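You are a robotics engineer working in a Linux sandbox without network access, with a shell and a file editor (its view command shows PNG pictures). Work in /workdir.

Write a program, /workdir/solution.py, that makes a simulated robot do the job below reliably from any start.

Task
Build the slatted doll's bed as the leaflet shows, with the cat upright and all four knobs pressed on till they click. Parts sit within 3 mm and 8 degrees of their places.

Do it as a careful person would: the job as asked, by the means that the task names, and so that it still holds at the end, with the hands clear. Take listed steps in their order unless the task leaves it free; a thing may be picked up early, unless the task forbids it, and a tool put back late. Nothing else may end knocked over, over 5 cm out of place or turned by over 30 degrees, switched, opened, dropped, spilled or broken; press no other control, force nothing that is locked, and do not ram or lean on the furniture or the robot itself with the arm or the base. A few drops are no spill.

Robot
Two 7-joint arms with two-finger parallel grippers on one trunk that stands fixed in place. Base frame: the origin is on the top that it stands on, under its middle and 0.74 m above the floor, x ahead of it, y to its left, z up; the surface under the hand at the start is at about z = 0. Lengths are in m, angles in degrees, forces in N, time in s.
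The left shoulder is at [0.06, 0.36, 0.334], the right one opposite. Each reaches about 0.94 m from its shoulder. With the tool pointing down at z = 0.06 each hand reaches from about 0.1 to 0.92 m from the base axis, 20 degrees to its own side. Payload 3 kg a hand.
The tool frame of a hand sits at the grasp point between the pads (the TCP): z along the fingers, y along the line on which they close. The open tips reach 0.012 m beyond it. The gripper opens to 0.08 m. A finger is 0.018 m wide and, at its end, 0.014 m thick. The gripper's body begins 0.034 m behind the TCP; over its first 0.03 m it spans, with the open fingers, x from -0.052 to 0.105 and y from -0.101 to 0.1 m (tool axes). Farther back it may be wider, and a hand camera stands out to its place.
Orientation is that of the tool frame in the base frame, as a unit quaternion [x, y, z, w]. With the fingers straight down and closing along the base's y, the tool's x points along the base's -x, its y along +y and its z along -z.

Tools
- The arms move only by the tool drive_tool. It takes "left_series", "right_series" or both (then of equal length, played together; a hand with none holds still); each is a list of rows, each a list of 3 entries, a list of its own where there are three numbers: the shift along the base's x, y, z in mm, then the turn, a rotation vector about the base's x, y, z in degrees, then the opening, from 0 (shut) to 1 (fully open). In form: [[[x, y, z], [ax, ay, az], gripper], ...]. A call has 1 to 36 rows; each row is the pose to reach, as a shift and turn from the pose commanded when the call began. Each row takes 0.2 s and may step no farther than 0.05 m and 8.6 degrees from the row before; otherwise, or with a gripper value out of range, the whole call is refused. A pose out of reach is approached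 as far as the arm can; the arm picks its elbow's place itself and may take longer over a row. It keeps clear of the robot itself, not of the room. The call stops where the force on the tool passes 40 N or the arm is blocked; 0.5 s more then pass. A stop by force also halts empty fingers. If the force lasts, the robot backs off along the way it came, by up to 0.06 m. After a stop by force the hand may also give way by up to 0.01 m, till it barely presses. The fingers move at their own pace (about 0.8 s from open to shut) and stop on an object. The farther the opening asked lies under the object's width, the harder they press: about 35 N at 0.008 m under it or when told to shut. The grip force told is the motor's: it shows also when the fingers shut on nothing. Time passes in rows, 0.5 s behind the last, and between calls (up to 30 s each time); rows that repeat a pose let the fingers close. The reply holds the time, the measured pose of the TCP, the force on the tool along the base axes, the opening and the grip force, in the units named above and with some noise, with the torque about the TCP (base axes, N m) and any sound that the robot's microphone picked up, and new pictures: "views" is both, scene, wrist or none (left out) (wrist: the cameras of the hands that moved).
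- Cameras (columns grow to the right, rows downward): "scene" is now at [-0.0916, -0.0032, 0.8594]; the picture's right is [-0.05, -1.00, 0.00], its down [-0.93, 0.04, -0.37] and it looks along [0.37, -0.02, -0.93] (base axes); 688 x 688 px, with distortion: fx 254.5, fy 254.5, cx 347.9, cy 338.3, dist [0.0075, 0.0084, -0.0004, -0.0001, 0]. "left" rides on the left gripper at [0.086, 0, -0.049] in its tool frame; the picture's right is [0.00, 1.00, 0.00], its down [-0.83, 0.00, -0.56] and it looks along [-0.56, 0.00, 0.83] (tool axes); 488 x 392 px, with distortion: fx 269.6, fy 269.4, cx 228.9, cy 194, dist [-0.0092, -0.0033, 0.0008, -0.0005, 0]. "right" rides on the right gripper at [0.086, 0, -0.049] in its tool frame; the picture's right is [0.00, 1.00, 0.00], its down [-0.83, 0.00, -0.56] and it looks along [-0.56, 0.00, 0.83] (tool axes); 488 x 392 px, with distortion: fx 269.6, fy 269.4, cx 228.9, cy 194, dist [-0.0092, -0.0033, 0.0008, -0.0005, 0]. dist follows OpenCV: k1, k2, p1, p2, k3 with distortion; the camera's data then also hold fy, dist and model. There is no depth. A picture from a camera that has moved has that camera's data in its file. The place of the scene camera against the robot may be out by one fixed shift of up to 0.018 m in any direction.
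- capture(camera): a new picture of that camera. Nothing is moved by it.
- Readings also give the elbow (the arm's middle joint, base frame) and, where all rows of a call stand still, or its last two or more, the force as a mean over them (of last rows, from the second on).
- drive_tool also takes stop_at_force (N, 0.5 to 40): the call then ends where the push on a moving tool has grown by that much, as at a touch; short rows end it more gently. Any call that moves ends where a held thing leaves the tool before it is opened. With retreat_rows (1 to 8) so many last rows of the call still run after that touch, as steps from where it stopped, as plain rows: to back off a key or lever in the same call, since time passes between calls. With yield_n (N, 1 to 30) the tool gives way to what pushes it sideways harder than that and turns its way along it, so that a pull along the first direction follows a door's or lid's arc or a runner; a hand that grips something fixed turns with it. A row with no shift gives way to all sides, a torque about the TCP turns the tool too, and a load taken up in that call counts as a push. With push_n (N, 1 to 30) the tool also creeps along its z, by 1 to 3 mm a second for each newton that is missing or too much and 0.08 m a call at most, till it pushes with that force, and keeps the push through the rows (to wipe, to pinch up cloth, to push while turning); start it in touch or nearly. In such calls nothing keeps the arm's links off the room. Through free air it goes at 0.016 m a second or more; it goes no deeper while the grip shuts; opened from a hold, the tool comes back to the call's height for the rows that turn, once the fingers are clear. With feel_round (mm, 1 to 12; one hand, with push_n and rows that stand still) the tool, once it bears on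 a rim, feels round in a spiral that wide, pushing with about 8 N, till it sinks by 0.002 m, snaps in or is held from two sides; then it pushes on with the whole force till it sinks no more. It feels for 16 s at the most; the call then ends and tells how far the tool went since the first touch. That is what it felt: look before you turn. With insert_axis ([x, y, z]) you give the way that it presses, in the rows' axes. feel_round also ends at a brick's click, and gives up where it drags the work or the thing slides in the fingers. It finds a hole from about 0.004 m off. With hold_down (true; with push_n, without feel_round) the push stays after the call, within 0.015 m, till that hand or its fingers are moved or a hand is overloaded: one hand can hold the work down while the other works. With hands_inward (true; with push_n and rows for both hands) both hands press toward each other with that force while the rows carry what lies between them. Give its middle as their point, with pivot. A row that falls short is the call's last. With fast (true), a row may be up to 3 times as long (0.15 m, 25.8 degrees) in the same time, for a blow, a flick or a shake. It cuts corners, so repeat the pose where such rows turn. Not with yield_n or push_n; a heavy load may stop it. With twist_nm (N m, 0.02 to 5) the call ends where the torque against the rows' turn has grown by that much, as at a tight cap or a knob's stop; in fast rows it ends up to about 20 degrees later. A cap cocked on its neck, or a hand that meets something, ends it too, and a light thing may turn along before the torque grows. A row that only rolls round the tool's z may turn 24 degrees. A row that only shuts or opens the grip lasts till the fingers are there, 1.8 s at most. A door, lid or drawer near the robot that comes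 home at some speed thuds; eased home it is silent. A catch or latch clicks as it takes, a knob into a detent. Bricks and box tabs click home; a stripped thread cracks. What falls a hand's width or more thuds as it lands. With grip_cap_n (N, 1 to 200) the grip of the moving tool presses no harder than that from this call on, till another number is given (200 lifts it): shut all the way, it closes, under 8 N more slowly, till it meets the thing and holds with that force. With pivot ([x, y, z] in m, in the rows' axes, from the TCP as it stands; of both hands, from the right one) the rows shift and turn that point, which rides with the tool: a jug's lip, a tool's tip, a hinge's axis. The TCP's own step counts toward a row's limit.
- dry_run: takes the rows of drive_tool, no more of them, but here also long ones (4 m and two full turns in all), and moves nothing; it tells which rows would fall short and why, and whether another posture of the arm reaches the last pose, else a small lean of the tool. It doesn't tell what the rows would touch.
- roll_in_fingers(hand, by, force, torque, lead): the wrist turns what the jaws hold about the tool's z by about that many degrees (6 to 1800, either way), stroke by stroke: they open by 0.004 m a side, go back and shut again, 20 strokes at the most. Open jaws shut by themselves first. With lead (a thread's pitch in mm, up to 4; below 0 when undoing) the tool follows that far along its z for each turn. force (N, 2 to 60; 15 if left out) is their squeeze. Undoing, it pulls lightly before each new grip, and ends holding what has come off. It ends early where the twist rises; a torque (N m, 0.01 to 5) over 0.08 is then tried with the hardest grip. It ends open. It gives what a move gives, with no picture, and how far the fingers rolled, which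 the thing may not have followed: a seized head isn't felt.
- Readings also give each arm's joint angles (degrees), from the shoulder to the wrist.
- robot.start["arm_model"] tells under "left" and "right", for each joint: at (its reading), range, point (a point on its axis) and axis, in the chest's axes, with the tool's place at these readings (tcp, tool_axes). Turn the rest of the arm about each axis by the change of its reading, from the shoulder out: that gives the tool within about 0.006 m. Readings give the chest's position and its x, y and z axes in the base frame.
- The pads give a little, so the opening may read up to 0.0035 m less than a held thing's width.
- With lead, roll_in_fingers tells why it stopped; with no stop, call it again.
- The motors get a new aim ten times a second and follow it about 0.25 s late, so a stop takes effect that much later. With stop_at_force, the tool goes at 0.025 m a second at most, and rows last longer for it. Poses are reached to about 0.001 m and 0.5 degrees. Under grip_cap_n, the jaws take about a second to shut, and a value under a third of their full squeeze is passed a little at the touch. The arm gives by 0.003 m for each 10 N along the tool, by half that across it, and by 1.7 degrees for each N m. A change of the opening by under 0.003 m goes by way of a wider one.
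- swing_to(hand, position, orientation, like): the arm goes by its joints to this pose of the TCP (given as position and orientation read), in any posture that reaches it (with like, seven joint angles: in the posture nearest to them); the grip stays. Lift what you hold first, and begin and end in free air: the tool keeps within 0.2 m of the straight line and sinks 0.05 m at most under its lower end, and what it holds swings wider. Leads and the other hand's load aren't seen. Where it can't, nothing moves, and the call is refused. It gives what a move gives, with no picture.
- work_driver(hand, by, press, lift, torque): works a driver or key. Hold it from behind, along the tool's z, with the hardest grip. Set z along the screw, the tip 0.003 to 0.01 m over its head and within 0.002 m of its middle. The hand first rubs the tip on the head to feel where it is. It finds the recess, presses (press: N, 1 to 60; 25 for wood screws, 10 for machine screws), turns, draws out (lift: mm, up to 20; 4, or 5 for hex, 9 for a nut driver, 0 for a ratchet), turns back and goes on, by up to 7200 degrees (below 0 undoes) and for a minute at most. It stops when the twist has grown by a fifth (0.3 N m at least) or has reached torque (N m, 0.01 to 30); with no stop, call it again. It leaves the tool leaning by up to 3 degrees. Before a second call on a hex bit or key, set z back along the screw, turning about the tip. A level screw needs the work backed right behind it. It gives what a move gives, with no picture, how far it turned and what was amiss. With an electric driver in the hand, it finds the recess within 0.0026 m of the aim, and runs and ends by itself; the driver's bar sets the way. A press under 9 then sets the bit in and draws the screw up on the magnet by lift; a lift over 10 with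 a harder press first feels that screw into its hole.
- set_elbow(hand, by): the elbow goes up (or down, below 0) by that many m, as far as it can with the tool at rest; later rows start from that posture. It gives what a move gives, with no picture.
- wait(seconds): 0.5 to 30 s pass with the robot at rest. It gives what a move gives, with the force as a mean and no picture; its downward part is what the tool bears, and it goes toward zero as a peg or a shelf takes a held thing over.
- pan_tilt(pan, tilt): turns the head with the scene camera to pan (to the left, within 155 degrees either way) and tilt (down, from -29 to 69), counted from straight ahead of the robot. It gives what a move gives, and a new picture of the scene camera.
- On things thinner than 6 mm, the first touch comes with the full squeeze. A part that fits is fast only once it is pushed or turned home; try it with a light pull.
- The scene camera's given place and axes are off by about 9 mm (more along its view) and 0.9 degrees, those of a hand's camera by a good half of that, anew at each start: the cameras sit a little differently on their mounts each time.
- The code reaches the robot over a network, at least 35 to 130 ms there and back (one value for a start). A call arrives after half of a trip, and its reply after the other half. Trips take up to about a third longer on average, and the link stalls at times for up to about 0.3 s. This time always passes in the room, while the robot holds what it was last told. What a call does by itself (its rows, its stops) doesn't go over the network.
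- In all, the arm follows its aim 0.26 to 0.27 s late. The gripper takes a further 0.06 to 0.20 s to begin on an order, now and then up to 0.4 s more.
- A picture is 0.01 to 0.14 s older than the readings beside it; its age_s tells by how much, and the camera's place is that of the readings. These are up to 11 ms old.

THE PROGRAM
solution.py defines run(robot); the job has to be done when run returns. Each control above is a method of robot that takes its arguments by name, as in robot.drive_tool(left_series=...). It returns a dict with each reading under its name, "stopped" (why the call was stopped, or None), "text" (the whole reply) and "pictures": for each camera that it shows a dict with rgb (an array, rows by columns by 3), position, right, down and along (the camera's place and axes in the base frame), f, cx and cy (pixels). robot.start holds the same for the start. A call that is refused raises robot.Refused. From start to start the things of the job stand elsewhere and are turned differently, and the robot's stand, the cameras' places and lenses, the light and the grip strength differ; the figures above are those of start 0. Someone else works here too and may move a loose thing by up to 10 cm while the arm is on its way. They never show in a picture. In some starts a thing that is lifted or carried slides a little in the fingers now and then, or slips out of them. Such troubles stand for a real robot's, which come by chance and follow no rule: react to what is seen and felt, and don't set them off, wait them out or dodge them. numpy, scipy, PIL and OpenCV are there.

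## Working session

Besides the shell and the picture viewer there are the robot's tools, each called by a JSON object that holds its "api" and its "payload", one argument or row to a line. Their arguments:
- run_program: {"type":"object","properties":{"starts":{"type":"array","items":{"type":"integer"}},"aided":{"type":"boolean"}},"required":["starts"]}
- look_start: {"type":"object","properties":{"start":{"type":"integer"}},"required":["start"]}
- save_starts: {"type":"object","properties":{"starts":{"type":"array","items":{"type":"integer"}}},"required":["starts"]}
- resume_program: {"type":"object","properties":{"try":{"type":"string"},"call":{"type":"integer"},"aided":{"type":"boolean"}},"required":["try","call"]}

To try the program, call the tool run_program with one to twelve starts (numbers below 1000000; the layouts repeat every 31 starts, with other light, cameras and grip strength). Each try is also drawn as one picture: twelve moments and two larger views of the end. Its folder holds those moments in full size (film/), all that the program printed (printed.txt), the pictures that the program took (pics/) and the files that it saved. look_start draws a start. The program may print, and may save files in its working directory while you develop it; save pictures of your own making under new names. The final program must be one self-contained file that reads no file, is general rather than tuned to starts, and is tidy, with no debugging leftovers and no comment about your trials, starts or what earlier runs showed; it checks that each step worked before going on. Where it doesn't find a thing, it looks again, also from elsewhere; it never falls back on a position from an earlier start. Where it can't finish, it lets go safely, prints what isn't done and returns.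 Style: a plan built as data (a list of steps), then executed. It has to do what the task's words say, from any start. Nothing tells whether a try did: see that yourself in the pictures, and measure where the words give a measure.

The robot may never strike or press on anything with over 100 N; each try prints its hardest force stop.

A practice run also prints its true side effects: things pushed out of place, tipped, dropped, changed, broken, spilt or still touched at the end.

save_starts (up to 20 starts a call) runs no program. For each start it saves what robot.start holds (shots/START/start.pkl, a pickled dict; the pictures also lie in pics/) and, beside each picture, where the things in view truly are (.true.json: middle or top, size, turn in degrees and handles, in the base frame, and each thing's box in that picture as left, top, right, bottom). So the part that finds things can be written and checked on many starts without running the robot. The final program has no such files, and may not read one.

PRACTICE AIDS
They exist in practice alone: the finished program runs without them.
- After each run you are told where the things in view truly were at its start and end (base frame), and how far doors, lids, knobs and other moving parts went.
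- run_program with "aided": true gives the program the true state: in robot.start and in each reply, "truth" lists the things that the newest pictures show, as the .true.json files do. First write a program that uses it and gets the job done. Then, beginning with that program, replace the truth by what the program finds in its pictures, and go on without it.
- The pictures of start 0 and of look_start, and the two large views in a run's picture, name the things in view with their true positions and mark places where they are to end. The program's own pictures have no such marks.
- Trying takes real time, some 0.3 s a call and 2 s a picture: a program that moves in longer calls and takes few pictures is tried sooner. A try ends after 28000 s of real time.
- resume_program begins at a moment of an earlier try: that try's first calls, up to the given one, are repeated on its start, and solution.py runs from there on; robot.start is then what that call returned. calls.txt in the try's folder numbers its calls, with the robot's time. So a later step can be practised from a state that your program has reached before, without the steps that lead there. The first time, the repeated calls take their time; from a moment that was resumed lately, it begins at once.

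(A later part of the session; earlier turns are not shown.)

```bash
cd /workdir && cat src/a_head.py src/b_kin.py src/c_boxes.py
```

```text
"""Builds the slatted doll's bed with two arms, guided by the hand cameras and the force readings."""
import functools
import itertools

import cv2
import numpy as np
from scipy import ndimage
from scipy.optimize import least_squares
from scipy.spatial.transform import Rotation

HANDS = ("left", "right")
OTHER = {"left": "right", "right": "left"}
MM = 0.001
VERBOSE = 0  #DEV


class Trouble(Exception):
    """A step did not go as planned."""


# ---------------------------------------------------------------- poses (4 x 4 matrices)

def pose(position=(0, 0, 0), axes=np.eye(3)):
    out = np.eye(4)
    out[:3, :3], out[:3, 3] = axes, position
    return out


def shift(x=0.0, y=0.0, z=0.0):
    return pose((x, y, z))


def axes_about(axis, radians):
    """Rotation matrices about axis 0, 1 or 2, for one angle or an array of them."""
    radians = np.asarray(radians, float)
    i, j = (axis + 1) % 3, (axis + 2) % 3
    out = np.zeros(radians.shape + (3, 3))
    out[..., axis, axis] = 1
    out[..., i, i] = out[..., j, j] = np.cos(radians)
    out[..., j, i] = np.sin(radians)
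    out[..., i, j] = -out[..., j, i]
    return out


def turn(axis, degrees):
    return pose(axes=axes_about("xyz".index(axis), np.radians(degrees)))


def twist(values):
    """The pose for a shift (m) and a rotation vector (radians)."""
    return pose(values[:3], cv2.Rodrigues(np.array(values[3:6], float))[0])


def inverse(a):
    return pose(-a[:3, :3].T @ a[:3, 3], a[:3, :3].T)


def apply(a, points):
    return np.asarray(points, float) @ a[:3, :3].T + a[:3, 3]


def unit(vectors):
    vectors = np.asarray(vectors, float)
    return vectors / np.maximum(np.linalg.norm(vectors, axis=-1, keepdims=True), 1e-12)


def difference(a, b):
    """The shift (m) and the rotation vector (degrees), in base axes, that take pose a to pose b."""
    return b[:3, 3] - a[:3, 3], Rotation.from_matrix(b[:3, :3] @ a[:3, :3].T).as_rotvec(degrees=True)


def apart(a, b):
    """Distance (m) and angle (degrees) between two poses."""
    return tuple(float(np.linalg.norm(v)) for v in difference(a, b))


def between(a, b, share):
    step, spin = difference(a, b)
    return pose(a[:3, 3] + share * step, Rotation.from_rotvec(share * spin, degrees=True).as_matrix() @ a[:3, :3])


def yaw_of(a):
    return float(np.degrees(np.arctan2(a[1, 0], a[0, 0])))


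def wrap(degrees, period=360.0):
    return (degrees + period / 2) % period - period / 2


DOWN = turn("y", 180)


# ---------------------------------------------------------------- the arms' geometry

SIDE = {"left": -1.0, "right": 1.0}
SHOULDER = {"left": np.array([0.06, 0.36, 0.334]), "right": np.array([0.06, -0.36, 0.334])}
UPPER_ARM = np.array([0.0825, 0, 0.316])
FOREARM = np.array([-0.0825, 0, 0.384])
WRIST_TO_TOOL = np.array([-0.088, 0, 0.207])
JOINT_LOW = np.array([-164.0, -99, -164, 6, -164, -33, -209])
JOINT_HIGH = np.array([164.0, 99, 164, 170, 164, 160, 119])
JOINT_COMFORT = np.array([20.0, 20, 20, 10, 20, 15, 20])


def link_poses(hand, joints):
    """For rows of joint angles in degrees, the pose of the link after each joint; the last is the tool's."""
    q = np.radians(np.atleast_2d(joints))
    links, axes, point = np.tile(np.eye(4), (len(q), 7, 1, 1)), np.eye(3), SHOULDER[hand]
    for k, offset in enumerate((None, None, None, UPPER_ARM, FOREARM, None, WRIST_TO_TOOL)):
        point = point if offset is None else point + axes @ offset
        axes = axes @ (axes_about(1, q[:, k]) if k % 2 else axes_about(2, SIDE[hand] * q[:, k]))
        links[:, k, :3, :3], links[:, k, :3, 3] = axes, point
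    return links


def tool_pose(hand, joints):
    return link_poses(hand, joints)[0, 6]


def postures(hand, tool, step=4.0):
    """Rows of joint angles, within the joints' ranges, that put the tool at this pose."""
    side = SIDE[hand]
    q7 = np.radians(np.arange(JOINT_LOW[6] + 1, JOINT_HIGH[6], step))
    hand_axes = tool[:3, :3] @ axes_about(2, -side * q7)
    reach = tool[:3, 3] - hand_axes @ WRIST_TO_TOOL - SHOULDER[hand]
    upper, fore = np.linalg.norm(UPPER_ARM), np.linalg.norm(FOREARM)
    cosine = ((reach ** 2).sum(1) - upper ** 2 - fore ** 2) / (2 * upper * fore)
    q4 = np.arctan2(*UPPER_ARM[::2]) - np.arctan2(*FOREARM[::2]) + np.arccos(np.clip(cosine, -1, 1))
    in_forearm = axes_about(1, -q4) @ UPPER_ARM + FOREARM
    in_hand = np.einsum("nji,nj->ni", hand_axes, reach)
    sine = -in_hand[:, 1] / np.where(np.abs(in_forearm[:, 0]) < 1e-9, 1e-9, in_forearm[:, 0])
    keep = (np.abs(cosine) < 1) & (np.abs(sine) <= 1)
    q7, q4, hand_axes, in_forearm, in_hand, sine = (
        np.concatenate([v[keep]] * 2) for v in (q7, q4, hand_axes, in_forearm, in_hand, sine))
    q5 = np.arcsin(sine)
    q5[len(q5) // 2:] = np.pi - q5[len(q5) // 2:]
    q6 = np.arctan2(in_forearm[:, 0] * np.cos(q5), in_forearm[:, 2]) - np.arctan2(in_hand[:, 0], in_hand[:, 2])
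    arm = hand_axes @ axes_about(1, -q6) @ axes_about(2, -q5) @ axes_about(1, -q4)
    rows = []
    for lean in (1, -1):
        q1 = np.arctan2(lean * arm[:, 1, 2], lean * arm[:, 0, 2])
        q2 = lean * np.arccos(np.clip(arm[:, 2, 2], -1, 1))
        q3 = np.arctan2(lean * arm[:, 2, 1], -lean * arm[:, 2, 0])
        rows.append(np.degrees(np.stack([side * q1, q2, side * q3, q4, side * q5, q6, q7], 1)))
    rows = np.concatenate(rows)
    middle = (JOINT_LOW + JOINT_HIGH) / 2
    rows = wrap(rows - middle) + middle
    return rows[((rows > JOINT_LOW) & (rows < JOINT_HIGH)).all(1)]


def strain(joints):
    """How awkward postures are: near the joints' ends, twisted, or with the wrist nearly straight."""
    room = np.minimum(joints - JOINT_LOW, JOINT_HIGH - joints)
    return ((np.maximum(0, 1 - room / JOINT_COMFORT) ** 2).sum(-1) * 8 + (joints[..., 2] / 45) ** 2
            + (joints[..., 4] / 110) ** 2 + np.maximum(0, 1 - joints[..., 3] / 50) * 4)


def nearest_posture(hand, tool, joints):
    """The posture for this pose that the arm would come to from these joint angles, or None."""
    rows = postures(hand, tool, 2.0)
    if not len(rows):
        return None
    return rows[((((rows - joints) / 25) ** 2).sum(1) + strain(rows)).argmin()]


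# ---------------------------------------------------------------- boxes: what takes up room and hides things

class Boxes:
    """Boxes by pose and half size, each with a rounded skin of its own thickness."""

    def __init__(self, where=(), half=(), skin=0.0):
        self.where = np.reshape(np.asarray(where, float), (-1, 4, 4))
        self.half = np.reshape(np.asarray(half, float), (-1, 3))
        self.skin = np.zeros(len(self.half)) + skin

    def __len__(self):
        return len(self.half)

    def __getitem__(self, index):
        return Boxes(self.where[index], self.half[index], self.skin[index])

    def __add__(self, other):
        return Boxes(np.concatenate([self.where, other.where]), np.concatenate([self.half, other.half]),
                     np.concatenate([self.skin, other.skin]))

    def grown(self, by):
        return Boxes(self.where, self.half, self.skin + by)

    def moved(self, poses):
        """The boxes at one pose, or at each of several in turn."""
        poses = np.reshape(poses, (-1, 1, 4, 4))
        return Boxes(poses @ self.where, np.tile(self.half, (len(poses), 1)), np.tile(self.skin, len(poses)))


def joined(boxes):
    return sum(boxes, Boxes())


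def box(low, high, skin=0.0):
    """A box between two corners, in mm."""
    corners = np.array([low, high]) * MM
    return Boxes(shift(*corners.mean(0)), np.abs(corners[1] - corners[0]) / 2, skin * MM)


def rod(start, end, radius):
    """A rod with round ends between two points, in mm."""
    start, end = np.array(start) * MM, np.array(end) * MM
    axes = Rotation.align_vectors([end - start], [(0, 0, 1)])[0].as_matrix()
    return Boxes(pose((start + end) / 2, axes), (0, 0, np.linalg.norm(end - start) / 2), radius * MM)


def nearest_within(where, half, points):
    own = np.einsum("...ji,...j->...i", where[..., :3, :3], points - where[..., :3, 3])
    return where[..., :3, 3] + np.einsum("...ij,...j->...i", where[..., :3, :3], np.clip(own, -half, half))


def gaps(one, two, far=0.03):
    """For each of the first boxes, the room between it and the second ones: below 0 where they meet."""
    out = np.full(len(one), far)
    if not len(one) or not len(two):
        return out
    middles = one.where[:, :3, 3]
    own = (middles - two.where[:, None, :3, 3]) @ two.where[:, :3, :3]
    rough = np.linalg.norm(np.maximum(np.abs(own) - two.half[:, None], 0), axis=2) - two.skin[:, None]
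    j, i = np.nonzero(rough - np.linalg.norm(one.half, axis=1) - one.skin < far)
    a, b = one[i], two[j]
    on_b = b.where[:, :3, 3]
    for _ in range(3):
        on_a = nearest_within(a.where, a.half, on_b)
        on_b = nearest_within(b.where, b.half, on_a)
    axes_a, axes_b = a.where[:, :3, :3].transpose(0, 2, 1), b.where[:, :3, :3].transpose(0, 2, 1)
    crossed = np.cross(axes_a[:, :, None], axes_b[:, None]).reshape(-1, 9, 3)
    ways = np.concatenate([axes_a, axes_b, crossed, (on_b - on_a)[:, None]], 1)
    lengths = np.linalg.norm(ways, axis=2)
    room = (np.abs(ways @ (b.where[:, :3, 3:] - a.where[:, :3, 3:]))
            - np.abs(ways @ a.where[:, :3, :3]) @ a.half[:, :, None]
            - np.abs(ways @ b.where[:, :3, :3]) @ b.half[:, :, None])[..., 0]
    room = np.where(lengths > 1e-6, room / np.maximum(lengths, 1e-6), -1).max(1)
    np.minimum.at(out, i, room - a.skin - b.skin)
    return out


def hidden(points, eye, boxes, slack=0.0):
    """Which of the points lie behind one of the boxes, seen from the eye."""
    out = np.zeros(len(points), bool)
    rays = points - eye
    lengths = np.linalg.norm(rays, axis=1)
    short = 1 - (max(slack, 0) * 2 + 0.5 * MM) / lengths
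    half = boxes.half + boxes.skin[:, None] + slack
    towards, sizes = boxes.where[:, :3, 3] - eye, np.linalg.norm(half, axis=1)
    along = towards @ (rays / lengths[:, None]).T
    aside = (towards ** 2).sum(1)[:, None] - along ** 2
    j, i = np.nonzero((aside < sizes[:, None] ** 2) & (along > -sizes[:, None]) & (along < lengths + sizes[:, None]))
    axes = boxes.where[:, :3, :3]
    start, way = -np.einsum("bji,bj->bi", axes, towards)[j], np.einsum("bji,bj->bi", axes[j], rays[i])
    way[np.abs(way) < 1e-9] = 1e-9
    one, two = (-half[j] - start) / way, (half[j] - start) / way
    enter, leave = np.minimum(one, two).max(1), np.maximum(one, two).min(1)
    out[i[(enter < leave) & (enter > 0) & (enter < short[i])]] = True
    return out


# ---------------------------------------------------------------- the robot's body

MOUNT = shift(0.086, 0, -0.049) @ turn("y", -34.2) @ turn("z", 90)
TABLE = box((-400, -2000, -300), (1200, 2000, 0))
MAST = box((-70, -25, 70), (70, 25, 106), 2) + rod((0, 0, 0), (0, 0, 35), 46) + rod((0, 0, 100), (-160, 0, 850), 17)
PEDESTAL = (box((-154, -85, 0), (25, 85, 12), 10) + box((-110, -25, 0), (10, 25, 25), 60)
            + rod((0, 0, 0), (0, 0, 270), 64))
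PEDESTALS = joined(PEDESTAL.moved(shift(*SHOULDER[hand][:2])) for hand in HANDS)
LINKS = {0: rod((0, -70, 0), (0, 70, 0), 62),
         2: rod((0, 0, 0), (0, 0, 220), 62) + rod((0, 0, 220), (82, 0, 316), 62),
         3: rod((0, -55, 0), (0, 55, 0), 58) + rod((0, 0, 0), (-82, 0, 100), 62),
         4: (rod((0, 0, -280), (0, 0, -220), 60) + rod((0, 50, -200), (0, 85, -30), 42)
             + rod((0, 0, 0), (0, 80, 0), 52)),
         5: rod((0, 0, 0), (-88, 0, 0), 48)}
WRIST = rod((0, 0, -130), (0, 0, -255), 47)
PALM = (box((-18, -97, -145), (18, 97, -38), 4) + box((-52, -18, -82), (-20, 18, -42))
        + box((-14, -14, -27), (14, 14, 1)).moved(MOUNT) + rod((25, 0, -92), (85, 0, -72), 7))
FINGER = (box((-9, 0, -5.5), (9, 14.5, 12)) + box((-10.5, 13, -34), (10.5, 26.5, -22))
          + box((-10, -10, -36), (10, 0, -2)).moved(shift(0, 0.0145, 0.012) @ turn("x", 19.4)))
PAD = np.array([(x, 0, z) for x in np.arange(-8.5, 9) for z in np.arange(-4.5, 12)]) * MM
PAD_MIDDLE = PAD.mean(0)


def finger_boxes(opening):
    return FINGER.moved([shift(y=opening / 2), turn("z", 180) @ shift(y=opening / 2)])


def hand_boxes(opening):
    return finger_boxes(opening) + PALM + WRIST.grown(0.004)


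def arm_boxes(hand, joints, links=tuple(LINKS)):
    poses = link_poses(hand, joints)
    return joined(LINKS[k].moved(poses[:, k]) for k in links)
```

```bash
cd /workdir && cat src/d_shape.py src/e_view.py
```

```text
# ---------------------------------------------------------------- shapes (given in mm, kept in m)

CORNERS = np.array(list(itertools.product((-1.0, 1.0), repeat=3)))
STAR = unit(np.concatenate([CORNERS, np.eye(3), -np.eye(3)]))


class Shape:
    """Convex pieces that give outlines, lines that show on faces, and boxes that take up room."""

    def __init__(self):
        self.hulls, self.lines, self.boxes, self.cores = [], [], Boxes(), Boxes()

    def corners(self):
        return np.concatenate([apply(at, CORNERS * half) for at, half in zip(self.boxes.where, self.boxes.half)])

    def middle(self):
        return (self.corners.min(0) + self.corners.max(0)) / 2

    def radius(self):
        return float(np.linalg.norm(self.corners - self.middle, axis=1).max())

    def room(self, low, high):
        self.boxes, self.cores = self.boxes + box(low, high), self.cores + box(low, high)
        return self

    def block(self, low, high, bevel=0.0):
        self.room(low, high)
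        middle, half = self.boxes.where[-1, :3, 3], self.boxes.half[-1]
        inner = half - bevel * MM
        fan = unit([d for d in itertools.product((0, 1), repeat=3) if any(d)]) * bevel * MM
        self.hulls.append(middle + (CORNERS[:, None] * (inner + fan)).reshape(-1, 3))
        for k, s, t in itertools.product(range(3), (-1, 1), (-1, 1)):
            along, first, second = np.roll(np.eye(3), -k, 0) * [[1], [s], [t]]
            centre = middle + (first + second) * (inner + 0.707 * bevel * MM)
            self.lines.append((centre - along * inner, centre + along * inner, first, second))
        return self

    def lathe(self, profile):
        """A convex solid about z, given as (radius, height) pairs."""
        radius, height = np.array(profile, float).T
        widest = radius.max()
        self.room((-widest, -widest, height.min()), (widest, widest, height.max()))
        self.cores.half[-1] *= 0.65
        self.hulls.append(np.concatenate([circle(0, 0, z, r) for r, z in profile]) * MM)
        return self

    def line(self, points, face, closed=False):
        points = np.array(points, float) * MM
        for a, b in zip(points, np.roll(points, -1, 0) if closed else points[1:]):
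            self.lines.append((a, b, np.array(face, float), np.array(face, float)))
        return self

    def edges(self, eye, focal, spacing=3.0):
        """Points and directions along the edges that show from this eye, some pixels apart."""
        starts, ends = [np.zeros((0, 3))], [np.zeros((0, 3))]
        if self.lines:
            a, b, first, second = (np.array(v) for v in zip(*self.lines))
            to_eye = unit(eye - (a + b) / 2)
            shows = np.minimum((to_eye * first).sum(1), (to_eye * second).sum(1)) > 0.12
            starts.append(a[shows])
            ends.append(b[shows])
        for hull in self.hulls:
            ahead = unit(hull.mean(0) - eye)
            across = unit(np.cross(ahead, np.eye(3)[np.abs(ahead).argmin()]))
            seen = (hull - eye) @ np.array([across, np.cross(ahead, across), ahead]).T
            flat = seen[:, :2] / np.maximum(seen[:, 2:], 0.005) * 1000
            order = cv2.convexHull(flat.astype(np.float32), returnPoints=False)[:, 0]
            starts.append(hull[order])
            ends.append(hull[np.roll(order, -1)])
        a, b = np.concatenate(starts), np.concatenate(ends)
        pixels = focal * np.linalg.norm(unit(b - eye) - unit(a - eye), axis=1)
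        total = np.concatenate([[0], np.cumsum(pixels)])
        marks = np.arange(spacing / 2, total[-1], spacing)
        index = np.searchsorted(total, marks) - 1
        share = (marks - total[index]) / pixels[index]
        return a[index] + share[:, None] * (b - a)[index], unit(b - a)[index]


def circle(x, y, z, radius, count=24):
    angles = np.linspace(0, 2 * np.pi, count, endpoint=False)
    return np.stack([x + radius * np.cos(angles), y + radius * np.sin(angles), np.full(count, float(z))], 1)


def rectangle(x, y, z, half_x, half_y):
    return [(x + a * half_x, y + b * half_y, z) for a, b in ((-1, -1), (1, -1), (1, 1), (-1, 1))]


UP, UNDER = (0, 0, 1), (0, 0, -1)
FRAME_TOP = 50.0
POST_X, POST_Y = 117.0, 72.0
LATH_XS = (-80.0, -40.0, 0.0, 40.0, 80.0)
SLAT_YS = (-40.5, -13.5, 13.5, 40.5)


def frame_shape():
    """The bed frame on the table: x runs from the head to the foot."""
    shape, z = Shape(), FRAME_TOP
    for s, t in itertools.product((-1, 1), repeat=2):
        x, y = s * POST_X, t * POST_Y
        shape.room((x - 13, y - 13, 0), (x + 13, y + 13, z)).line(rectangle(x, y, z, 6.5, 6.5), UP, True)
        shape.line([(x + 13 * s, y - 13 * t, z), (x + 13 * s, y + 13 * t, z), (x - 13 * s, y + 13 * t, z)], UP)
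    for s in (-1, 1):
        shape.room((-104, s * POST_Y - 10, 24), (104, s * POST_Y + 10, z))
        shape.room((s * POST_X - 10, -59, 24), (s * POST_X + 10, 59, z))
        shape.line([(-104, s * 82, z), (104, s * 82, z)], UP)
        for x in (107, 127):
            shape.line([(s * x, -59, z), (s * x, 59, z)], UP)
        shape.line([(x + dx, s * y, z) for x in LATH_XS
                    for dx, y in ((-10.5, 62), (-10.5, 74), (10.5, 74), (10.5, 62))], UP)
    for y in SLAT_YS:
        shape.line(rectangle(-POST_X, y, z, 4.5, 10.5), UP, True)
    return shape.line(rectangle(POST_X, 0, z, 3.5, 52.5), UP, True)


def bar_shape(thick, long, high, bevel=1.0):
    return Shape().block((-thick / 2, -long / 2, 0), (thick / 2, long / 2, high), bevel)


def post_shape(shoulder):
    shape = Shape().block((-6, -6, 0), (6, 6, 16), 0.6).block((-11, -11, 15), (11, 11, shoulder), 1.0)
    return shape.lathe([(4, shoulder - 1), (4, shoulder + 23.6), (2.6, shoulder + 25.6)])


def rail_shape(groove):
    shape = bar_shape(26.3, 176, 16.2, 1.2).line(rectangle(0, 0, 0, groove / 2, 54), UNDER, True)
    for y in (-POST_Y, POST_Y):
        shape.line(circle(0, y, 16.2, 4.7), UP, True).line(circle(0, y, 0, 4.7), UNDER, True)
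    return shape


def ball_shape():
    angles = np.radians(np.linspace(-45, 89, 10))
    shape = Shape().lathe([(9.5, 0), (9.5, 12)]).lathe(list(zip(13 * np.cos(angles), 21 + 13 * np.sin(angles))))
    return shape.line(circle(0, 0, 0, 4.3), UNDER, True)


def cap_shape():
    return Shape().lathe([(12, 0), (12, 14.2), (7.7, 18.3)]).line(circle(0, 0, 0, 4.3), UNDER, True)


def holder_shape():
    shape = Shape().block((-104, -85.6, 0), (97, 85.6, 18), 1.5)
    for x in (26, 78):
        shape.line(rectangle(x, 62, 18, 7, 7), UP, True)
    return shape


def leaflet_shape():
    """A sheet that leans back, away from the robot, over its foot."""
    shape, sheet = Shape(), shift(x=-0.0965) @ turn("y", 27)
    lines = [[(0, -210, 301), (0, -210, 4), (0, 210, 4), (0, 210, 301)]]
    for points in lines + [[(0, -202, z), (0, 202, z)] for z in (101, 189)]:
        shape.line(apply(sheet, np.array(points) * MM) / MM, -sheet[:3, 0])
    shape.boxes = box((0, -210, 0), (60, 210, 301)).moved(sheet) + box((-20, -210, 0), (97, 210, 150))
    return shape


class Kind:
    """A kind of thing: its shape and paint, in how many ways it is alike when turned about its z, and the
    tilts about its y and x in which it can rest on a level."""

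    def __init__(self, name, shape, paint, alike=1, tilts=((0, 0),)):
        self.name, self.shape, self.paint, self.alike = name, shape, paint, alike
        points = np.concatenate(shape.hulls or [shape.corners])
        rests = [turn("y", about_y) @ turn("x", about_x) for about_y, about_x in tilts]
        self.rests = [shift(z=-apply(rest, points)[:, 2].min()) @ rest for rest in rests]


ROUND = 24
FRAME = Kind("frame", frame_shape(), "orange")
HOLDER = Kind("holder", holder_shape(), "brown")
LEAFLET = Kind("leaflet", leaflet_shape(), None)
LATH = Kind("lath", bar_shape(20, 147, 12), "pale", 2, ((0, 0), (90, 0)))
SLAT = Kind("slat", bar_shape(8, 20, 108), "orange", 2, ((0, 0), (90, 0), (0, 90)))
PANEL = Kind("panel", bar_shape(6, 104, 68), "purple", 2, ((0, 0), (90, 0)))
TALL_POST = Kind("tall post", post_shape(100), "orange", 4, ((0, 0), (90, 0)))
SHORT_POST = Kind("short post", post_shape(60), "orange", 4, ((0, 0), (90, 0)))
HEAD_RAIL = Kind("head rail", rail_shape(10), "orange", 2, ((0, 0), (90, 0), (180, 0)))
FOOT_RAIL = Kind("foot rail", rail_shape(8), "white", 2, ((0, 0), (90, 0), (180, 0)))
BALL = Kind("ball knob", ball_shape(), "white", ROUND, ((0, 0), (80.4, 0)))
CAP = Kind("flat knob", cap_shape(), "pink", ROUND, ((0, 0), (90, 0), (180, 0)))
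SOCKETS = {TALL_POST: [shift(x * MM, 0.062, 0.006) for x in (-78, -26)],
           SLAT: [shift(x * MM, 0, 0.006) for x in (-78, -26, 26, 78)],
           PANEL: [shift(0, -0.063, 0.006) @ turn("z", 90)]}


# ---------------------------------------------------------------- pictures and fitting shapes to them

TO_LINEAR = ((np.arange(256) / 255) ** 2.2).astype(np.float32)


PAINTS = {"orange": [((0.76, -1.8, 0), (0.38, 0.9, 9))], "pale": [((0.37, -0.55, 0.3), (0.17, 0.25, 1.5))],
          "brown": [((0.68, -0.5, -0.8), (0.2, 0.3, 1.5))], "purple": [((0.47, 0.65, 0), (0.35, 0.35, 9))],
          "pink": [((1.05, 0.22, 0), (0.45, 0.25, 9))], "table": [((0, 0, 0), (0.24, 0.3, 9))],
          "white": [((0.13, -0.09, 1.0), (0.2, 0.2, 0.8)), ((0.29, -0.19, 0.2), (0.17, 0.17, 0.65))]}


class Camera:
    """What has been learnt of a camera: how it sits on its mount, and the tint that the table has in it."""

    def __init__(self):
        self.mount_error, self.tints = np.zeros(6), []


class View:
    """A picture from a hand's camera. What is learnt of that camera later on applies to it as well."""

    def __init__(self, picture, source, tool, body):
        axes = Rotation.from_matrix(np.array([picture["right"], picture["down"], picture["along"]]).T).as_matrix()
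        self.lens, self.source, self.body = picture, source, body
        self.light = TO_LINEAR[picture["rgb"]]
        self.tool = pose(tool[:3, 3], axes @ MOUNT[:3, :3].T)
        self.nominal = self.tool @ MOUNT
        if self.nominal[2, 3] > 0.33:
            source.tints.append(np.median(self.log_colours()[:260:4, ::4].reshape(-1, 3), 0))

    @property
    def camera(self):
        return self.nominal @ twist(self.source.mount_error)

    def log_colours(self):
        """Per pixel the logarithms of red to green, of blue to green and of the brightness."""
        mix = np.float32([[1, -1, 0], [0, -1, 1], [1 / 3] * 3])
        return cv2.transform(np.log(cv2.GaussianBlur(self.light, (0, 0), 0.8) + 0.003), mix)

    def colours(self):
        """The same, as differences from the table round about, which takes out the light and the camera's cast."""
        colours = self.log_colours()
        small, tint = colours[4::8, 4::8].copy(), np.median(self.source.tints, 0).astype(np.float32)
        table = np.zeros_like(small) + np.float32([tint[0], tint[1], np.median(small[..., 2])])
        width = min(0.05 * self.lens["f"] / self.nominal[2, 3] / 8, 12)
        for spread in ((0.17, 0.2, 9), (0.1, 0.12, 0.5), (0.08, 0.1, 0.35)):
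            weight = np.exp(-0.5 * (((small - table) / np.float32(spread)) ** 2).sum(2, keepdims=True))
            table = ((cv2.GaussianBlur(small * weight, (0, 0), width) + 0.01 * table)
                     / (cv2.GaussianBlur(weight, (0, 0), width)[..., None] + 0.01))
        return colours - cv2.resize(table, colours.shape[1::-1])

    def uncovered(self, boxes):
        """A mask of the pixels that show neither these boxes nor the robot."""
        boxes, mask = boxes + self.body, np.ones(self.light.shape[:2], np.float32)
        own = CORNERS[:, None] * boxes.half[:, None, None] + boxes.skin[:, None, None, None] * STAR
        where = inverse(self.camera) @ boxes.where
        for seen in own.reshape(len(boxes), -1, 3) @ where[:, :3, :3].transpose(0, 2, 1) + where[:, None, :3, 3]:
            if seen[:, 2].max() > 0.01:
                pixels = seen[:, :2] / np.maximum(seen[:, 2:], 0.01) * self.lens["f"] + [self.lens["cx"], self.lens["cy"]]
                cv2.fillConvexPoly(mask, cv2.convexHull(pixels.round().astype(np.int32)), 0)
        return mask

    def edge_field(self):
        """Per pixel, the doubled angle across the edge there as a vector: about 1 long on an edge of any contrast."""
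        soft = cv2.GaussianBlur(np.log(self.light + 0.01), (0, 0), 0.7)
        across, down = (cv2.Scharr(soft, -1, *way, scale=1 / 32) for way in ((1, 0), (0, 1)))
        xx, yy, xy = (across * across).sum(2), (down * down).sum(2), (across * down).sum(2)
        level = 1.6 * cv2.GaussianBlur(xx + yy, (0, 0), 1.6) + 4 * np.median(xx + yy) + 0.001
        return np.dstack([xx - yy, 2 * xy]) / level[..., None]

    def project(self, points, camera=None):
        """Pixels of points in the base frame; far outside the picture for points that it can't show."""
        seen = apply(inverse(self.camera if camera is None else camera), points)
        depth = np.maximum(seen[..., 2], 0.005)
        a, b = np.clip(seen[..., 0] / depth, -2, 2), np.clip(seen[..., 1] / depth, -2, 2)
        a = np.where(seen[..., 2] > 0.005, a, 2.0)
        k1, k2, p1, p2 = self.lens["dist"][:4]
        r2 = a * a + b * b
        bulge = 1 + k1 * r2 + k2 * r2 * r2
        u = self.lens["f"] * (a * bulge + 2 * p1 * a * b + p2 * (r2 + 2 * a * a)) + self.lens["cx"]
        v = self.lens["fy"] * (b * bulge + p1 * (r2 + 2 * b * b) + 2 * p2 * a * b) + self.lens["cy"]
        return np.stack([u, v], -1)

    def inside(self, pixels, border=2):
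        height, width = self.light.shape[:2]
        return ((pixels >= border) & (pixels < [width - 1 - border, height - 1 - border])).all(-1)


def likeness(colours, paint):
    """How much colours, as differences from the table's, look like a paint: from 0 to 1."""
    misses = [(((colours - middle) / spread) ** 2).sum(-1) for middle, spread in np.float32(PAINTS[paint])]
    return 1 / (1 + np.min(misses, 0) ** 3)


def sample(image, pixels, method=cv2.INTER_LINEAR):
    """The image's values at a two-dimensional array of pixels."""
    pixels = pixels.astype(np.float32)
    return cv2.remap(image, pixels[..., 0], pixels[..., 1], method, borderMode=cv2.BORDER_REPLICATE)


def visible_edges(view, shape, at, blockers, spacing=3.0):
    """Edge points (in the shape's axes) that the view shows, their pixels and their normals in the picture."""
    eye = view.camera[:3, 3]
    own_eye = apply(inverse(at), eye)
    points, tangents = shape.edges(own_eye, view.lens["f"], spacing)
    world = apply(at, points)
    pixels = view.project(world)
    run = view.project(apply(at, points + 1e-4 * tangents)) - pixels
    keep = view.inside(pixels) & (np.abs(run).max(1) > 0)
    keep[keep] = ~hidden(points[keep], own_eye, shape.cores, -0.4 * MM)
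    keep[keep] = ~hidden(world[keep], eye, view.body + blockers, 0.7 * MM)
    run = unit(run[keep])
    return points[keep], pixels[keep], np.stack([-run[:, 1], run[:, 0]], 1)


def contrast_across(view, pixels, normals, reach):
    """The change of colour at quarter pixels along each normal, up to reach to both sides."""
    steps = np.arange(-reach - 1.0, reach + 1.01, 0.25)
    lines = pixels[:, None] + steps[None, :, None] * normals[:, None]
    along = normals[:, None, ::-1] * [1, -1]
    profile = sum(sample(view.light, lines + k * along, cv2.INTER_CUBIC) for k in (-1, 0, 1)) / 3
    profile /= np.sqrt(np.maximum(profile.mean(1, keepdims=True), 0) + 0.01)
    return steps[2:-2], np.linalg.norm(profile[:, 4:] - profile[:, :-4], axis=2)


def match_edges(view, pixels, normals, reach):
    """How far along its normal each point's edge is in the picture, and how much that is worth (0 to 1)."""
    steps, change = contrast_across(view, pixels, normals, reach)
    middle = change[:, 2:-2]
    peaks = (middle >= change[:, 1:-3]) & (middle >= change[:, 3:-1])
    merit = peaks * np.sqrt(middle) * np.exp(-0.7 * (steps[2:-2] / reach) ** 2)
    rows, best = np.arange(len(pixels)), merit.argmax(1) + 2
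    before, top, after = change[rows, best - 2], change[rows, best], change[rows, best + 2]
    offset = steps[best] + np.clip(0.25 * (before - after) / np.minimum(before - 2 * top + after, -1e-6), -0.3, 0.3)
    return offset, np.clip((top - 0.015) / 0.06, 0, 1) * (merit.max(1) > 0)


def fit(model, spread, reaches=(3.0, 2.0, 1.5)):
    """Fits parameters, expected at zero with this spread, to the edges in pictures.

    model(values) lists (view, camera pose, shape, its pose, boxes in the way).
    Returns the values, their covariance and the share of the edges that the pictures bear out.
    """
    spread = np.array(spread, float)
    values, information, agreement = np.zeros(len(spread)), np.eye(len(spread)), 0.0
    for reach in reaches:
        matches = []
        for view, camera, shape, at, blockers in model(values * spread):
            seen_at = view.camera @ inverse(camera) @ at
            points, pixels, normals = visible_edges(view, shape, seen_at, blockers.moved(seen_at @ inverse(at)))
            offset, worth = match_edges(view, pixels, normals, reach) if len(points) else (np.zeros(0),) * 2
            matches.append((points, pixels + offset[:, None] * normals, normals, worth))
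        worth = np.concatenate([m[3] for m in matches])
        if worth.sum() < 6:
            return values * spread, np.diag(spread ** 2), 0.0

        def misses(x):
            return np.concatenate([((view.project(apply(at, points), camera) - aim) * normals).sum(1)
                                   for (view, camera, _, at, _), (points, aim, normals, _) in
                                   zip(model(x * spread), matches)])

        miss = misses(values)
        slopes = np.stack([misses(values + 1e-3 * e) - miss for e in np.eye(len(values))], 1) / 1e-3
        step = np.zeros(len(values))
        for scale in np.geomspace(reach / 2, reach / 5, 6):
            weight = worth / (1 + ((miss + slopes @ step) / scale) ** 2) ** 1.5
            information = (slopes.T * weight) @ slopes + np.eye(len(values))
            step = -np.linalg.solve(information, slopes.T @ (weight * miss) + values)
        values = values + step
        agreement = float((np.sqrt(worth) * (np.abs(miss + slopes @ step) < 0.8)).mean())
    return values * spread, np.linalg.inv(information) * np.outer(spread, spread), agreement


def search(views, shape, at, blockers, reach, turn_reach=0.0, step=None, doubt=8, plane=None):
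    """Slides and turns a shape in the x-y plane of a pose, by default the level; gives the pose that suits best.

    The score is a mean over the edge points in view and so many more (doubt) that count for nothing.
    """
    plane = shift(*apply(at, shape.middle)) if plane is None else plane
    pixel_sizes = [np.linalg.norm(view.nominal[:3, 3] - plane[:3, 3]) / view.lens["f"] for view in views]
    step = step or max(reach / 8, 0.6 * min(pixel_sizes))
    line = np.arange(-np.ceil(reach / step), np.ceil(reach / step) + 1) * step
    slides = np.stack(np.meshgrid(line, line), -1).reshape(-1, 2)
    lever = np.linalg.norm(apply(inverse(plane) @ at, shape.corners)[:, :2], axis=1).max()
    count = int(np.ceil(np.radians(turn_reach) * lever / (1.5 * step)))
    turned = [plane @ turn("z", angle) @ inverse(plane) @ at for angle in np.linspace(-turn_reach, turn_reach, 2 * count + 1)]
    total, counts = np.zeros((len(turned), len(slides))), np.full((len(turned), 1), doubt)
    for view, pixel in zip(views, pixel_sizes):
        field = None
        for k, candidate in enumerate(turned):
            points, pixels, normals = visible_edges(view, shape, candidate, blockers, max(2, shape.radius / pixel / 16))
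            if not len(points):
                continue
            if field is None:
                field = cv2.GaussianBlur(view.edge_field, (0, 0), max(0.3, 0.5 * step / pixel))
            world = apply(candidate, points)
            slopes = np.stack([view.project(world + 1e-3 * e) - pixels for e in plane[:3, :2].T], 1) / 1e-3
            doubled = np.stack([normals[:, 0] ** 2 - normals[:, 1] ** 2, 2 * normals[:, 0] * normals[:, 1]], 1)
            total[k] += np.einsum("psk,pk->s", sample(field, pixels[:, None] + slides @ slopes), np.float32(doubled))
            counts[k] += len(points)
    i, j = np.unravel_index((total / counts).argmax(), total.shape)
    return shift(*plane[:3, :2] @ slides[j]) @ turned[i], float(total[i, j] / counts[i, 0])
```

```bash
cd /workdir && cat src/f_reach.py src/g_rig.py src/h_calibrate.py
```

```text
# ---------------------------------------------------------------- where an arm can be, and its ways

PARKED = np.array([-55.0, -35, 0, 125, 0, 90, -45])
ARM_MARGIN, BODY_MARGIN, TRAVEL_MARGIN = 0.012, 0.012, 0.015


class Arm:
    """One arm among obstacles, with the jaws at some opening and perhaps a load (boxes in the tool's axes)."""

    def __init__(self, hand, things, other_arm, opening=0.08, load=Boxes()):
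        self.hand, self.things, self.opening, self.load = hand, things + TABLE, opening, load
        self.foreign = MAST + PEDESTAL.moved(shift(*SHOULDER[OTHER[hand]][:2])) + other_arm
        self.body = self.foreign + PEDESTAL.moved(shift(*SHOULDER[hand][:2]))

    def hand_room(self, tools):
        """For tool poses, the least room from the hand and its load to the things and to the robot's body."""
        tools = np.reshape(tools, (-1, 4, 4))
        boxes = (hand_boxes(self.opening) + self.load).moved(tools)
        return tuple(gaps(boxes, others).reshape(len(tools), -1).min(1) for others in (self.things, self.body))

    def links_free(self, joints):
        """Which rows of joint angles keep the links clear of everything."""
        poses = link_poses(self.hand, joints)
        free = np.ones(len(poses), bool)
        around = self.things.grown(ARM_MARGIN)
        for k, link in LINKS.items():
            others = around + (self.foreign if k < 4 else self.body).grown(BODY_MARGIN)
            free[free] = gaps(link.moved(poses[free, k]), others, 0.001).reshape(-1, len(link)).min(1) > 0
        for k in (0, 2):
            palm = (PALM + WRIST).moved(np.linalg.inv(poses[free, k]) @ poses[free, 6])
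            free[free] = gaps(palm, LINKS[k]).reshape(-1, len(PALM + WRIST)).min(1) > BODY_MARGIN
        return free

    def posture(self, tool, near=None, limit=12.0):
        """The easiest free posture for a tool pose and its strain; with near, one that is also close to that."""
        rows = postures(self.hand, tool, 3.0)
        costs = strain(rows) + (0 if near is None else (((rows - near) / 25) ** 2).sum(1))
        order = np.argsort(costs)[:(costs < limit).sum()]
        for some in (order[:1], order[1:40]):
            free = some[self.links_free(rows[some])] if len(some) else some
            if len(free):
                return rows[free[0]], float(costs[free[0]])
        return None, np.inf

    def column(self, tool, joints, rise):
        """Postures along a straight shift of the tool, 3 cm apart at most, or None where the arm can't follow."""
        rows = [joints]
        count = int(np.ceil(np.linalg.norm(rise) / 0.03))
        for k in range(1, count + 1):
            rows.append(self.posture(shift(*np.multiply(rise, k / count)) @ tool, rows[-1], 14.0)[0])
            if rows[-1] is None or np.abs(rows[-1] - rows[-2]).max() > 25:
                return None
        return rows

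    def clear(self, start, end):
        """Whether the even turn of all joints from one posture to another is free."""
        rows = np.linspace(start, end, int(np.abs(end - start) @ [0.8, 0.8, 0.5, 0.5, 0.3, 0.3, 0.15] / 1.2) + 3)
        things, body = self.hand_room(link_poses(self.hand, rows)[:, 6])
        for room, margin in ((things, TRAVEL_MARGIN), (body, BODY_MARGIN)):
            if room.min() < min(margin, max(0.7 * min(room[0], room[-1]), 0.002)):
                return False
        return bool(self.links_free(rows[1:-1]).all())

    def ladder(self, joints):
        """Postures that take the tool up from a posture in steps, as far as the arm gets."""
        rungs, tool = [joints], tool_pose(self.hand, joints)
        outward = unit((tool[:3, 3] - SHOULDER[self.hand]) * [1, 1, 0])
        while tool[2, 3] < 0.42:
            for aside in (0, 0.04, -0.04):
                higher = shift(*(outward * aside + [0, 0, 0.06])) @ tool
                rung = self.posture(higher, rungs[-1], 25.0)[0]
                if rung is not None and self.clear(rungs[-1], rung):
                    rungs, tool = rungs + [rung], higher
                    break
            else:
                break
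        return rungs

    def way(self, start, end):
        """Postures to swing through, from the one after start to end; None if there is no free way."""
        if self.clear(start, end):
            return [end]
        up, down = self.ladder(start), self.ladder(end)
        for i, j in sorted(itertools.product(range(len(up)), range(len(down))), key=lambda p: sum(p) + max(p)):
            if abs(up[i][0] - down[j][0]) + i + j and self.clear(up[i], down[j]):
                return self.straightened(up[:i + 1] + down[j::-1])
        for share, lean, bend in itertools.product((0.5, 0.0, 1.0), (-20, 10, -45), (110, 80)):
            high = np.array([up[-1][0] + share * (down[-1][0] - up[-1][0]), lean, 0, bend, 0, 70,
                             (up[-1][6] + down[-1][6]) / 2])
            if self.clear(up[-1], high) and self.clear(high, down[-1]):
                return self.straightened(up + [high] + down[::-1])
        return None

    def straightened(self, rows):
        out, i = [], 0
        while i < len(rows) - 1:
            i = next(j for j in range(len(rows) - 1, i, -1) if j == i + 1 or self.clear(rows[i], rows[j]))
            out.append(rows[i])
        return out


def camera_pose(target, distance, azimuth, lean):
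    """The tool pose from which its camera looks at a point: toward the azimuth, leaning from straight down."""
    camera = shift(*target) @ turn("z", azimuth) @ turn("y", -lean) @ DOWN @ turn("z", 90) @ shift(z=-distance)
    return camera @ inverse(MOUNT)


# ---------------------------------------------------------------- driving the robot

class Dropped(Trouble):
    """What a hand held has left it."""


class Refusal(Trouble):
    """The robot would not carry out a call."""


class Rig:
    """The robot's calls, with the last readings and what each hand holds."""

    def __init__(self, robot):
        self.robot, self.reading = robot, robot.start
        self.jaws = {hand: min(self.width(hand), 0.08) for hand in HANDS}
        self.holding = dict.fromkeys(HANDS)
        self.cameras = {hand: Camera() for hand in HANDS}

    def tool(self, hand):
        return pose(self.reading[f"{hand}_position"], Rotation.from_quat(self.reading[f"{hand}_orientation"]).as_matrix())

    def joints(self, hand):
        return np.array(self.reading[f"{hand}_joint angles"], float)

    def width(self, hand):
        return float(self.reading[f"{hand}_grip_width"])

    def boxes(self, hand):
        return arm_boxes(hand, self.joints(hand)) + hand_boxes(self.width(hand)).moved(self.tool(hand))

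    def heard(self, sound):
        return any(line.startswith("heard") and sound in line for line in self.reading["text"].splitlines())

    def call(self, name, **arguments):
        try:
            self.reading = getattr(self.robot, name)(**arguments)
        except self.robot.Refused as refusal:
            raise Refusal(f"{name} was refused: {refusal}") from None
        for hand, width in self.holding.items():
            if width is not None and self.width(hand) < width - max(0.003, 0.25 * width):
                self.holding[hand] = None
                raise Dropped(hand)
        return self.reading["stopped"]

    def view(self, hand):
        body = MAST + PEDESTALS + self.boxes(OTHER[hand]) + finger_boxes(self.width(hand)).moved(self.tool(hand))
        return View(self.robot.capture(camera=hand)["pictures"][hand], self.cameras[hand], self.tool(hand), body)

    def place_tool(self, hand, tool, like=None):
        """Swings to a pose. Near the robot's own body, where a swing is refused, rows take the tool the same way."""
        start = self.joints(hand)
        try:
            stopped = self.call("swing_to", hand=hand, position=tool[:3, 3].tolist(),
                                orientation=Rotation.from_matrix(tool[:3, :3]).as_quat().tolist(),
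                                like=(start if like is None else like).tolist())
        except Refusal:
            way = [] if like is None else np.linspace(start, like, int(np.abs(like - start).max() / 4) + 2)[1:-1]
            stopped = self.trace(hand, [tool_pose(hand, joints) for joints in way] + [tool])
        if stopped or apart(self.tool(hand), tool)[0] > 0.006:
            raise Trouble(f"the {hand} arm did not get there ({stopped})")

    def trace(self, hand, tools):
        """Takes the tool through poses by rows; tells why they were stopped, if they were."""
        way = [self.tool(hand)]
        for tool in tools:
            distance, angle = apart(way[-1], tool)
            count = int(max(distance / 0.03, angle / 7)) + 1
            way += [between(way[-1], tool, k / count) for k in range(1, count + 1)]
        for first in range(1, len(way), 20):
            some = way[first:first + 20]
            stopped = self.rows(hand, *zip(*(difference(way[first - 1], tool) for tool in some + some[-1:])))
            if stopped or apart(self.tool(hand), some[-1])[0] > 0.01:
                return stopped or "it fell short"
        return None

    def swing(self, hand, joints, tool=None):
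        """Turns all joints evenly, in pieces short enough for the tool to go nearly straight."""
        start = self.joints(hand)
        points = link_poses(hand, np.linspace(start, joints, 9))[:, 6, :3, 3]
        bow = np.linalg.norm(points - np.linspace(points[0], points[-1], 9), axis=1).max()
        if bow > 0.12 or points[:, 2].min() < min(points[0, 2], points[-1, 2]) - 0.03:
            self.swing(hand, (start + joints) / 2)
            self.swing(hand, joints, tool)
        else:
            self.place_tool(hand, tool_pose(hand, joints) if tool is None else tool, joints)

    def rows(self, hand, shifts, turns=None, **options):
        """Plays shifts (m) and turns (degrees) from the pose at hand; tells why they were stopped, if they were."""
        turns = np.zeros((len(shifts), 3)) if turns is None else turns
        rows = [[(np.asarray(step) / MM).tolist(), np.asarray(spin, float).tolist(), self.jaws[hand] / 0.08]
                for step, spin in zip(shifts, turns)]
        return self.call("drive_tool", **{f"{hand}_series": rows}, **options)

    def slide(self, hand, offset, pace=0.012, **options):
        """Goes straight by an offset, at a pace in m per row."""
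        count = int(np.clip(np.ceil(np.linalg.norm(offset) / pace), 1, 35))
        return self.rows(hand, np.outer(np.minimum(np.arange(1, count + 2) / count, 1), offset), **options)

    def set_jaws(self, hand, opening):
        self.jaws[hand] = float(np.clip(opening, 0, 0.08))
        if opening > 0:
            self.holding[hand] = None
        self.rows(hand, np.zeros((1, 3)))


# ---------------------------------------------------------------- calibrating the cameras on the bed frame

MOUNT_SPREAD = [0.003, 0.003, 0.006, 0.007, 0.007, 0.007]
LEVEL_SPREAD = [0.004, 0.004, 0.05]


def on_level(at, values):
    """A pose slid over the level by two values and turned about its own upright by a third."""
    return shift(*values[:2]) @ pose(at[:3, 3], axes_about(2, values[2]) @ at[:3, :3])


def sight_frame(view, frame, blockers):
    """Where the frame seems to be in one picture, for a camera that may sit a centimetre off; and how sure that is."""
    away, score = unit(frame[:3, 3] - view.camera[:3, 3]), 0.0
    for depths, reach, turn_reach in ((np.arange(-3, 4) * 0.007, 0.02, 2.0), (np.arange(-2, 3) * 0.002, 0.003, 0.6)):
        frame, score = max((search([view], FRAME.shape, shift(*away * depth) @ frame, blockers, reach, turn_reach)
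                            for depth in depths), key=lambda found: found[1])
    return frame, score


def calibrate(views, frame, blockers):
    """Finds how the cameras sit on their mounts, and the frame's pose, from pictures of the frame."""
    sightings = []
    for view in views:
        if len(visible_edges(view, FRAME.shape, frame, blockers, 12.0)[0]) > 25:
            seen_at, score = sight_frame(view, frame, blockers)
            points = visible_edges(view, FRAME.shape, seen_at, blockers, 12.0)[0]
            if score > 0.3:
                sightings.append((view, points, view.project(apply(seen_at, points))))
    cameras = list(dict.fromkeys(view.source for view, _, _ in sightings))
    if not cameras:
        return frame, 0.0
    spread = np.array(LEVEL_SPREAD + MOUNT_SPREAD * len(cameras))
    guess = np.zeros(len(spread))

    def model(values):
        errors = dict(zip(cameras, (guess + values)[3:].reshape(-1, 6)))
        return [(view, view.nominal @ twist(errors[view.source]), FRAME.shape, on_level(frame, guess + values), blockers)
                for view, _, _ in sightings]

    def misses(scaled):
        return np.concatenate([scaled * 3] + [
            (view.project(apply(at, points), camera) - pixels).ravel()
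            for (view, camera, _, at, _), (_, points, pixels) in zip(model(scaled * spread), sightings)])

    guess = spread * least_squares(misses, guess, loss="soft_l1").x
    values, covariance, agreement = fit(model, spread, (3.0, 2.0, 1.5, 1.5))
    for camera, error in zip(cameras, (guess + values)[3:].reshape(-1, 6)):
        camera.mount_error = error
    return on_level(frame, guess + values), agreement
```

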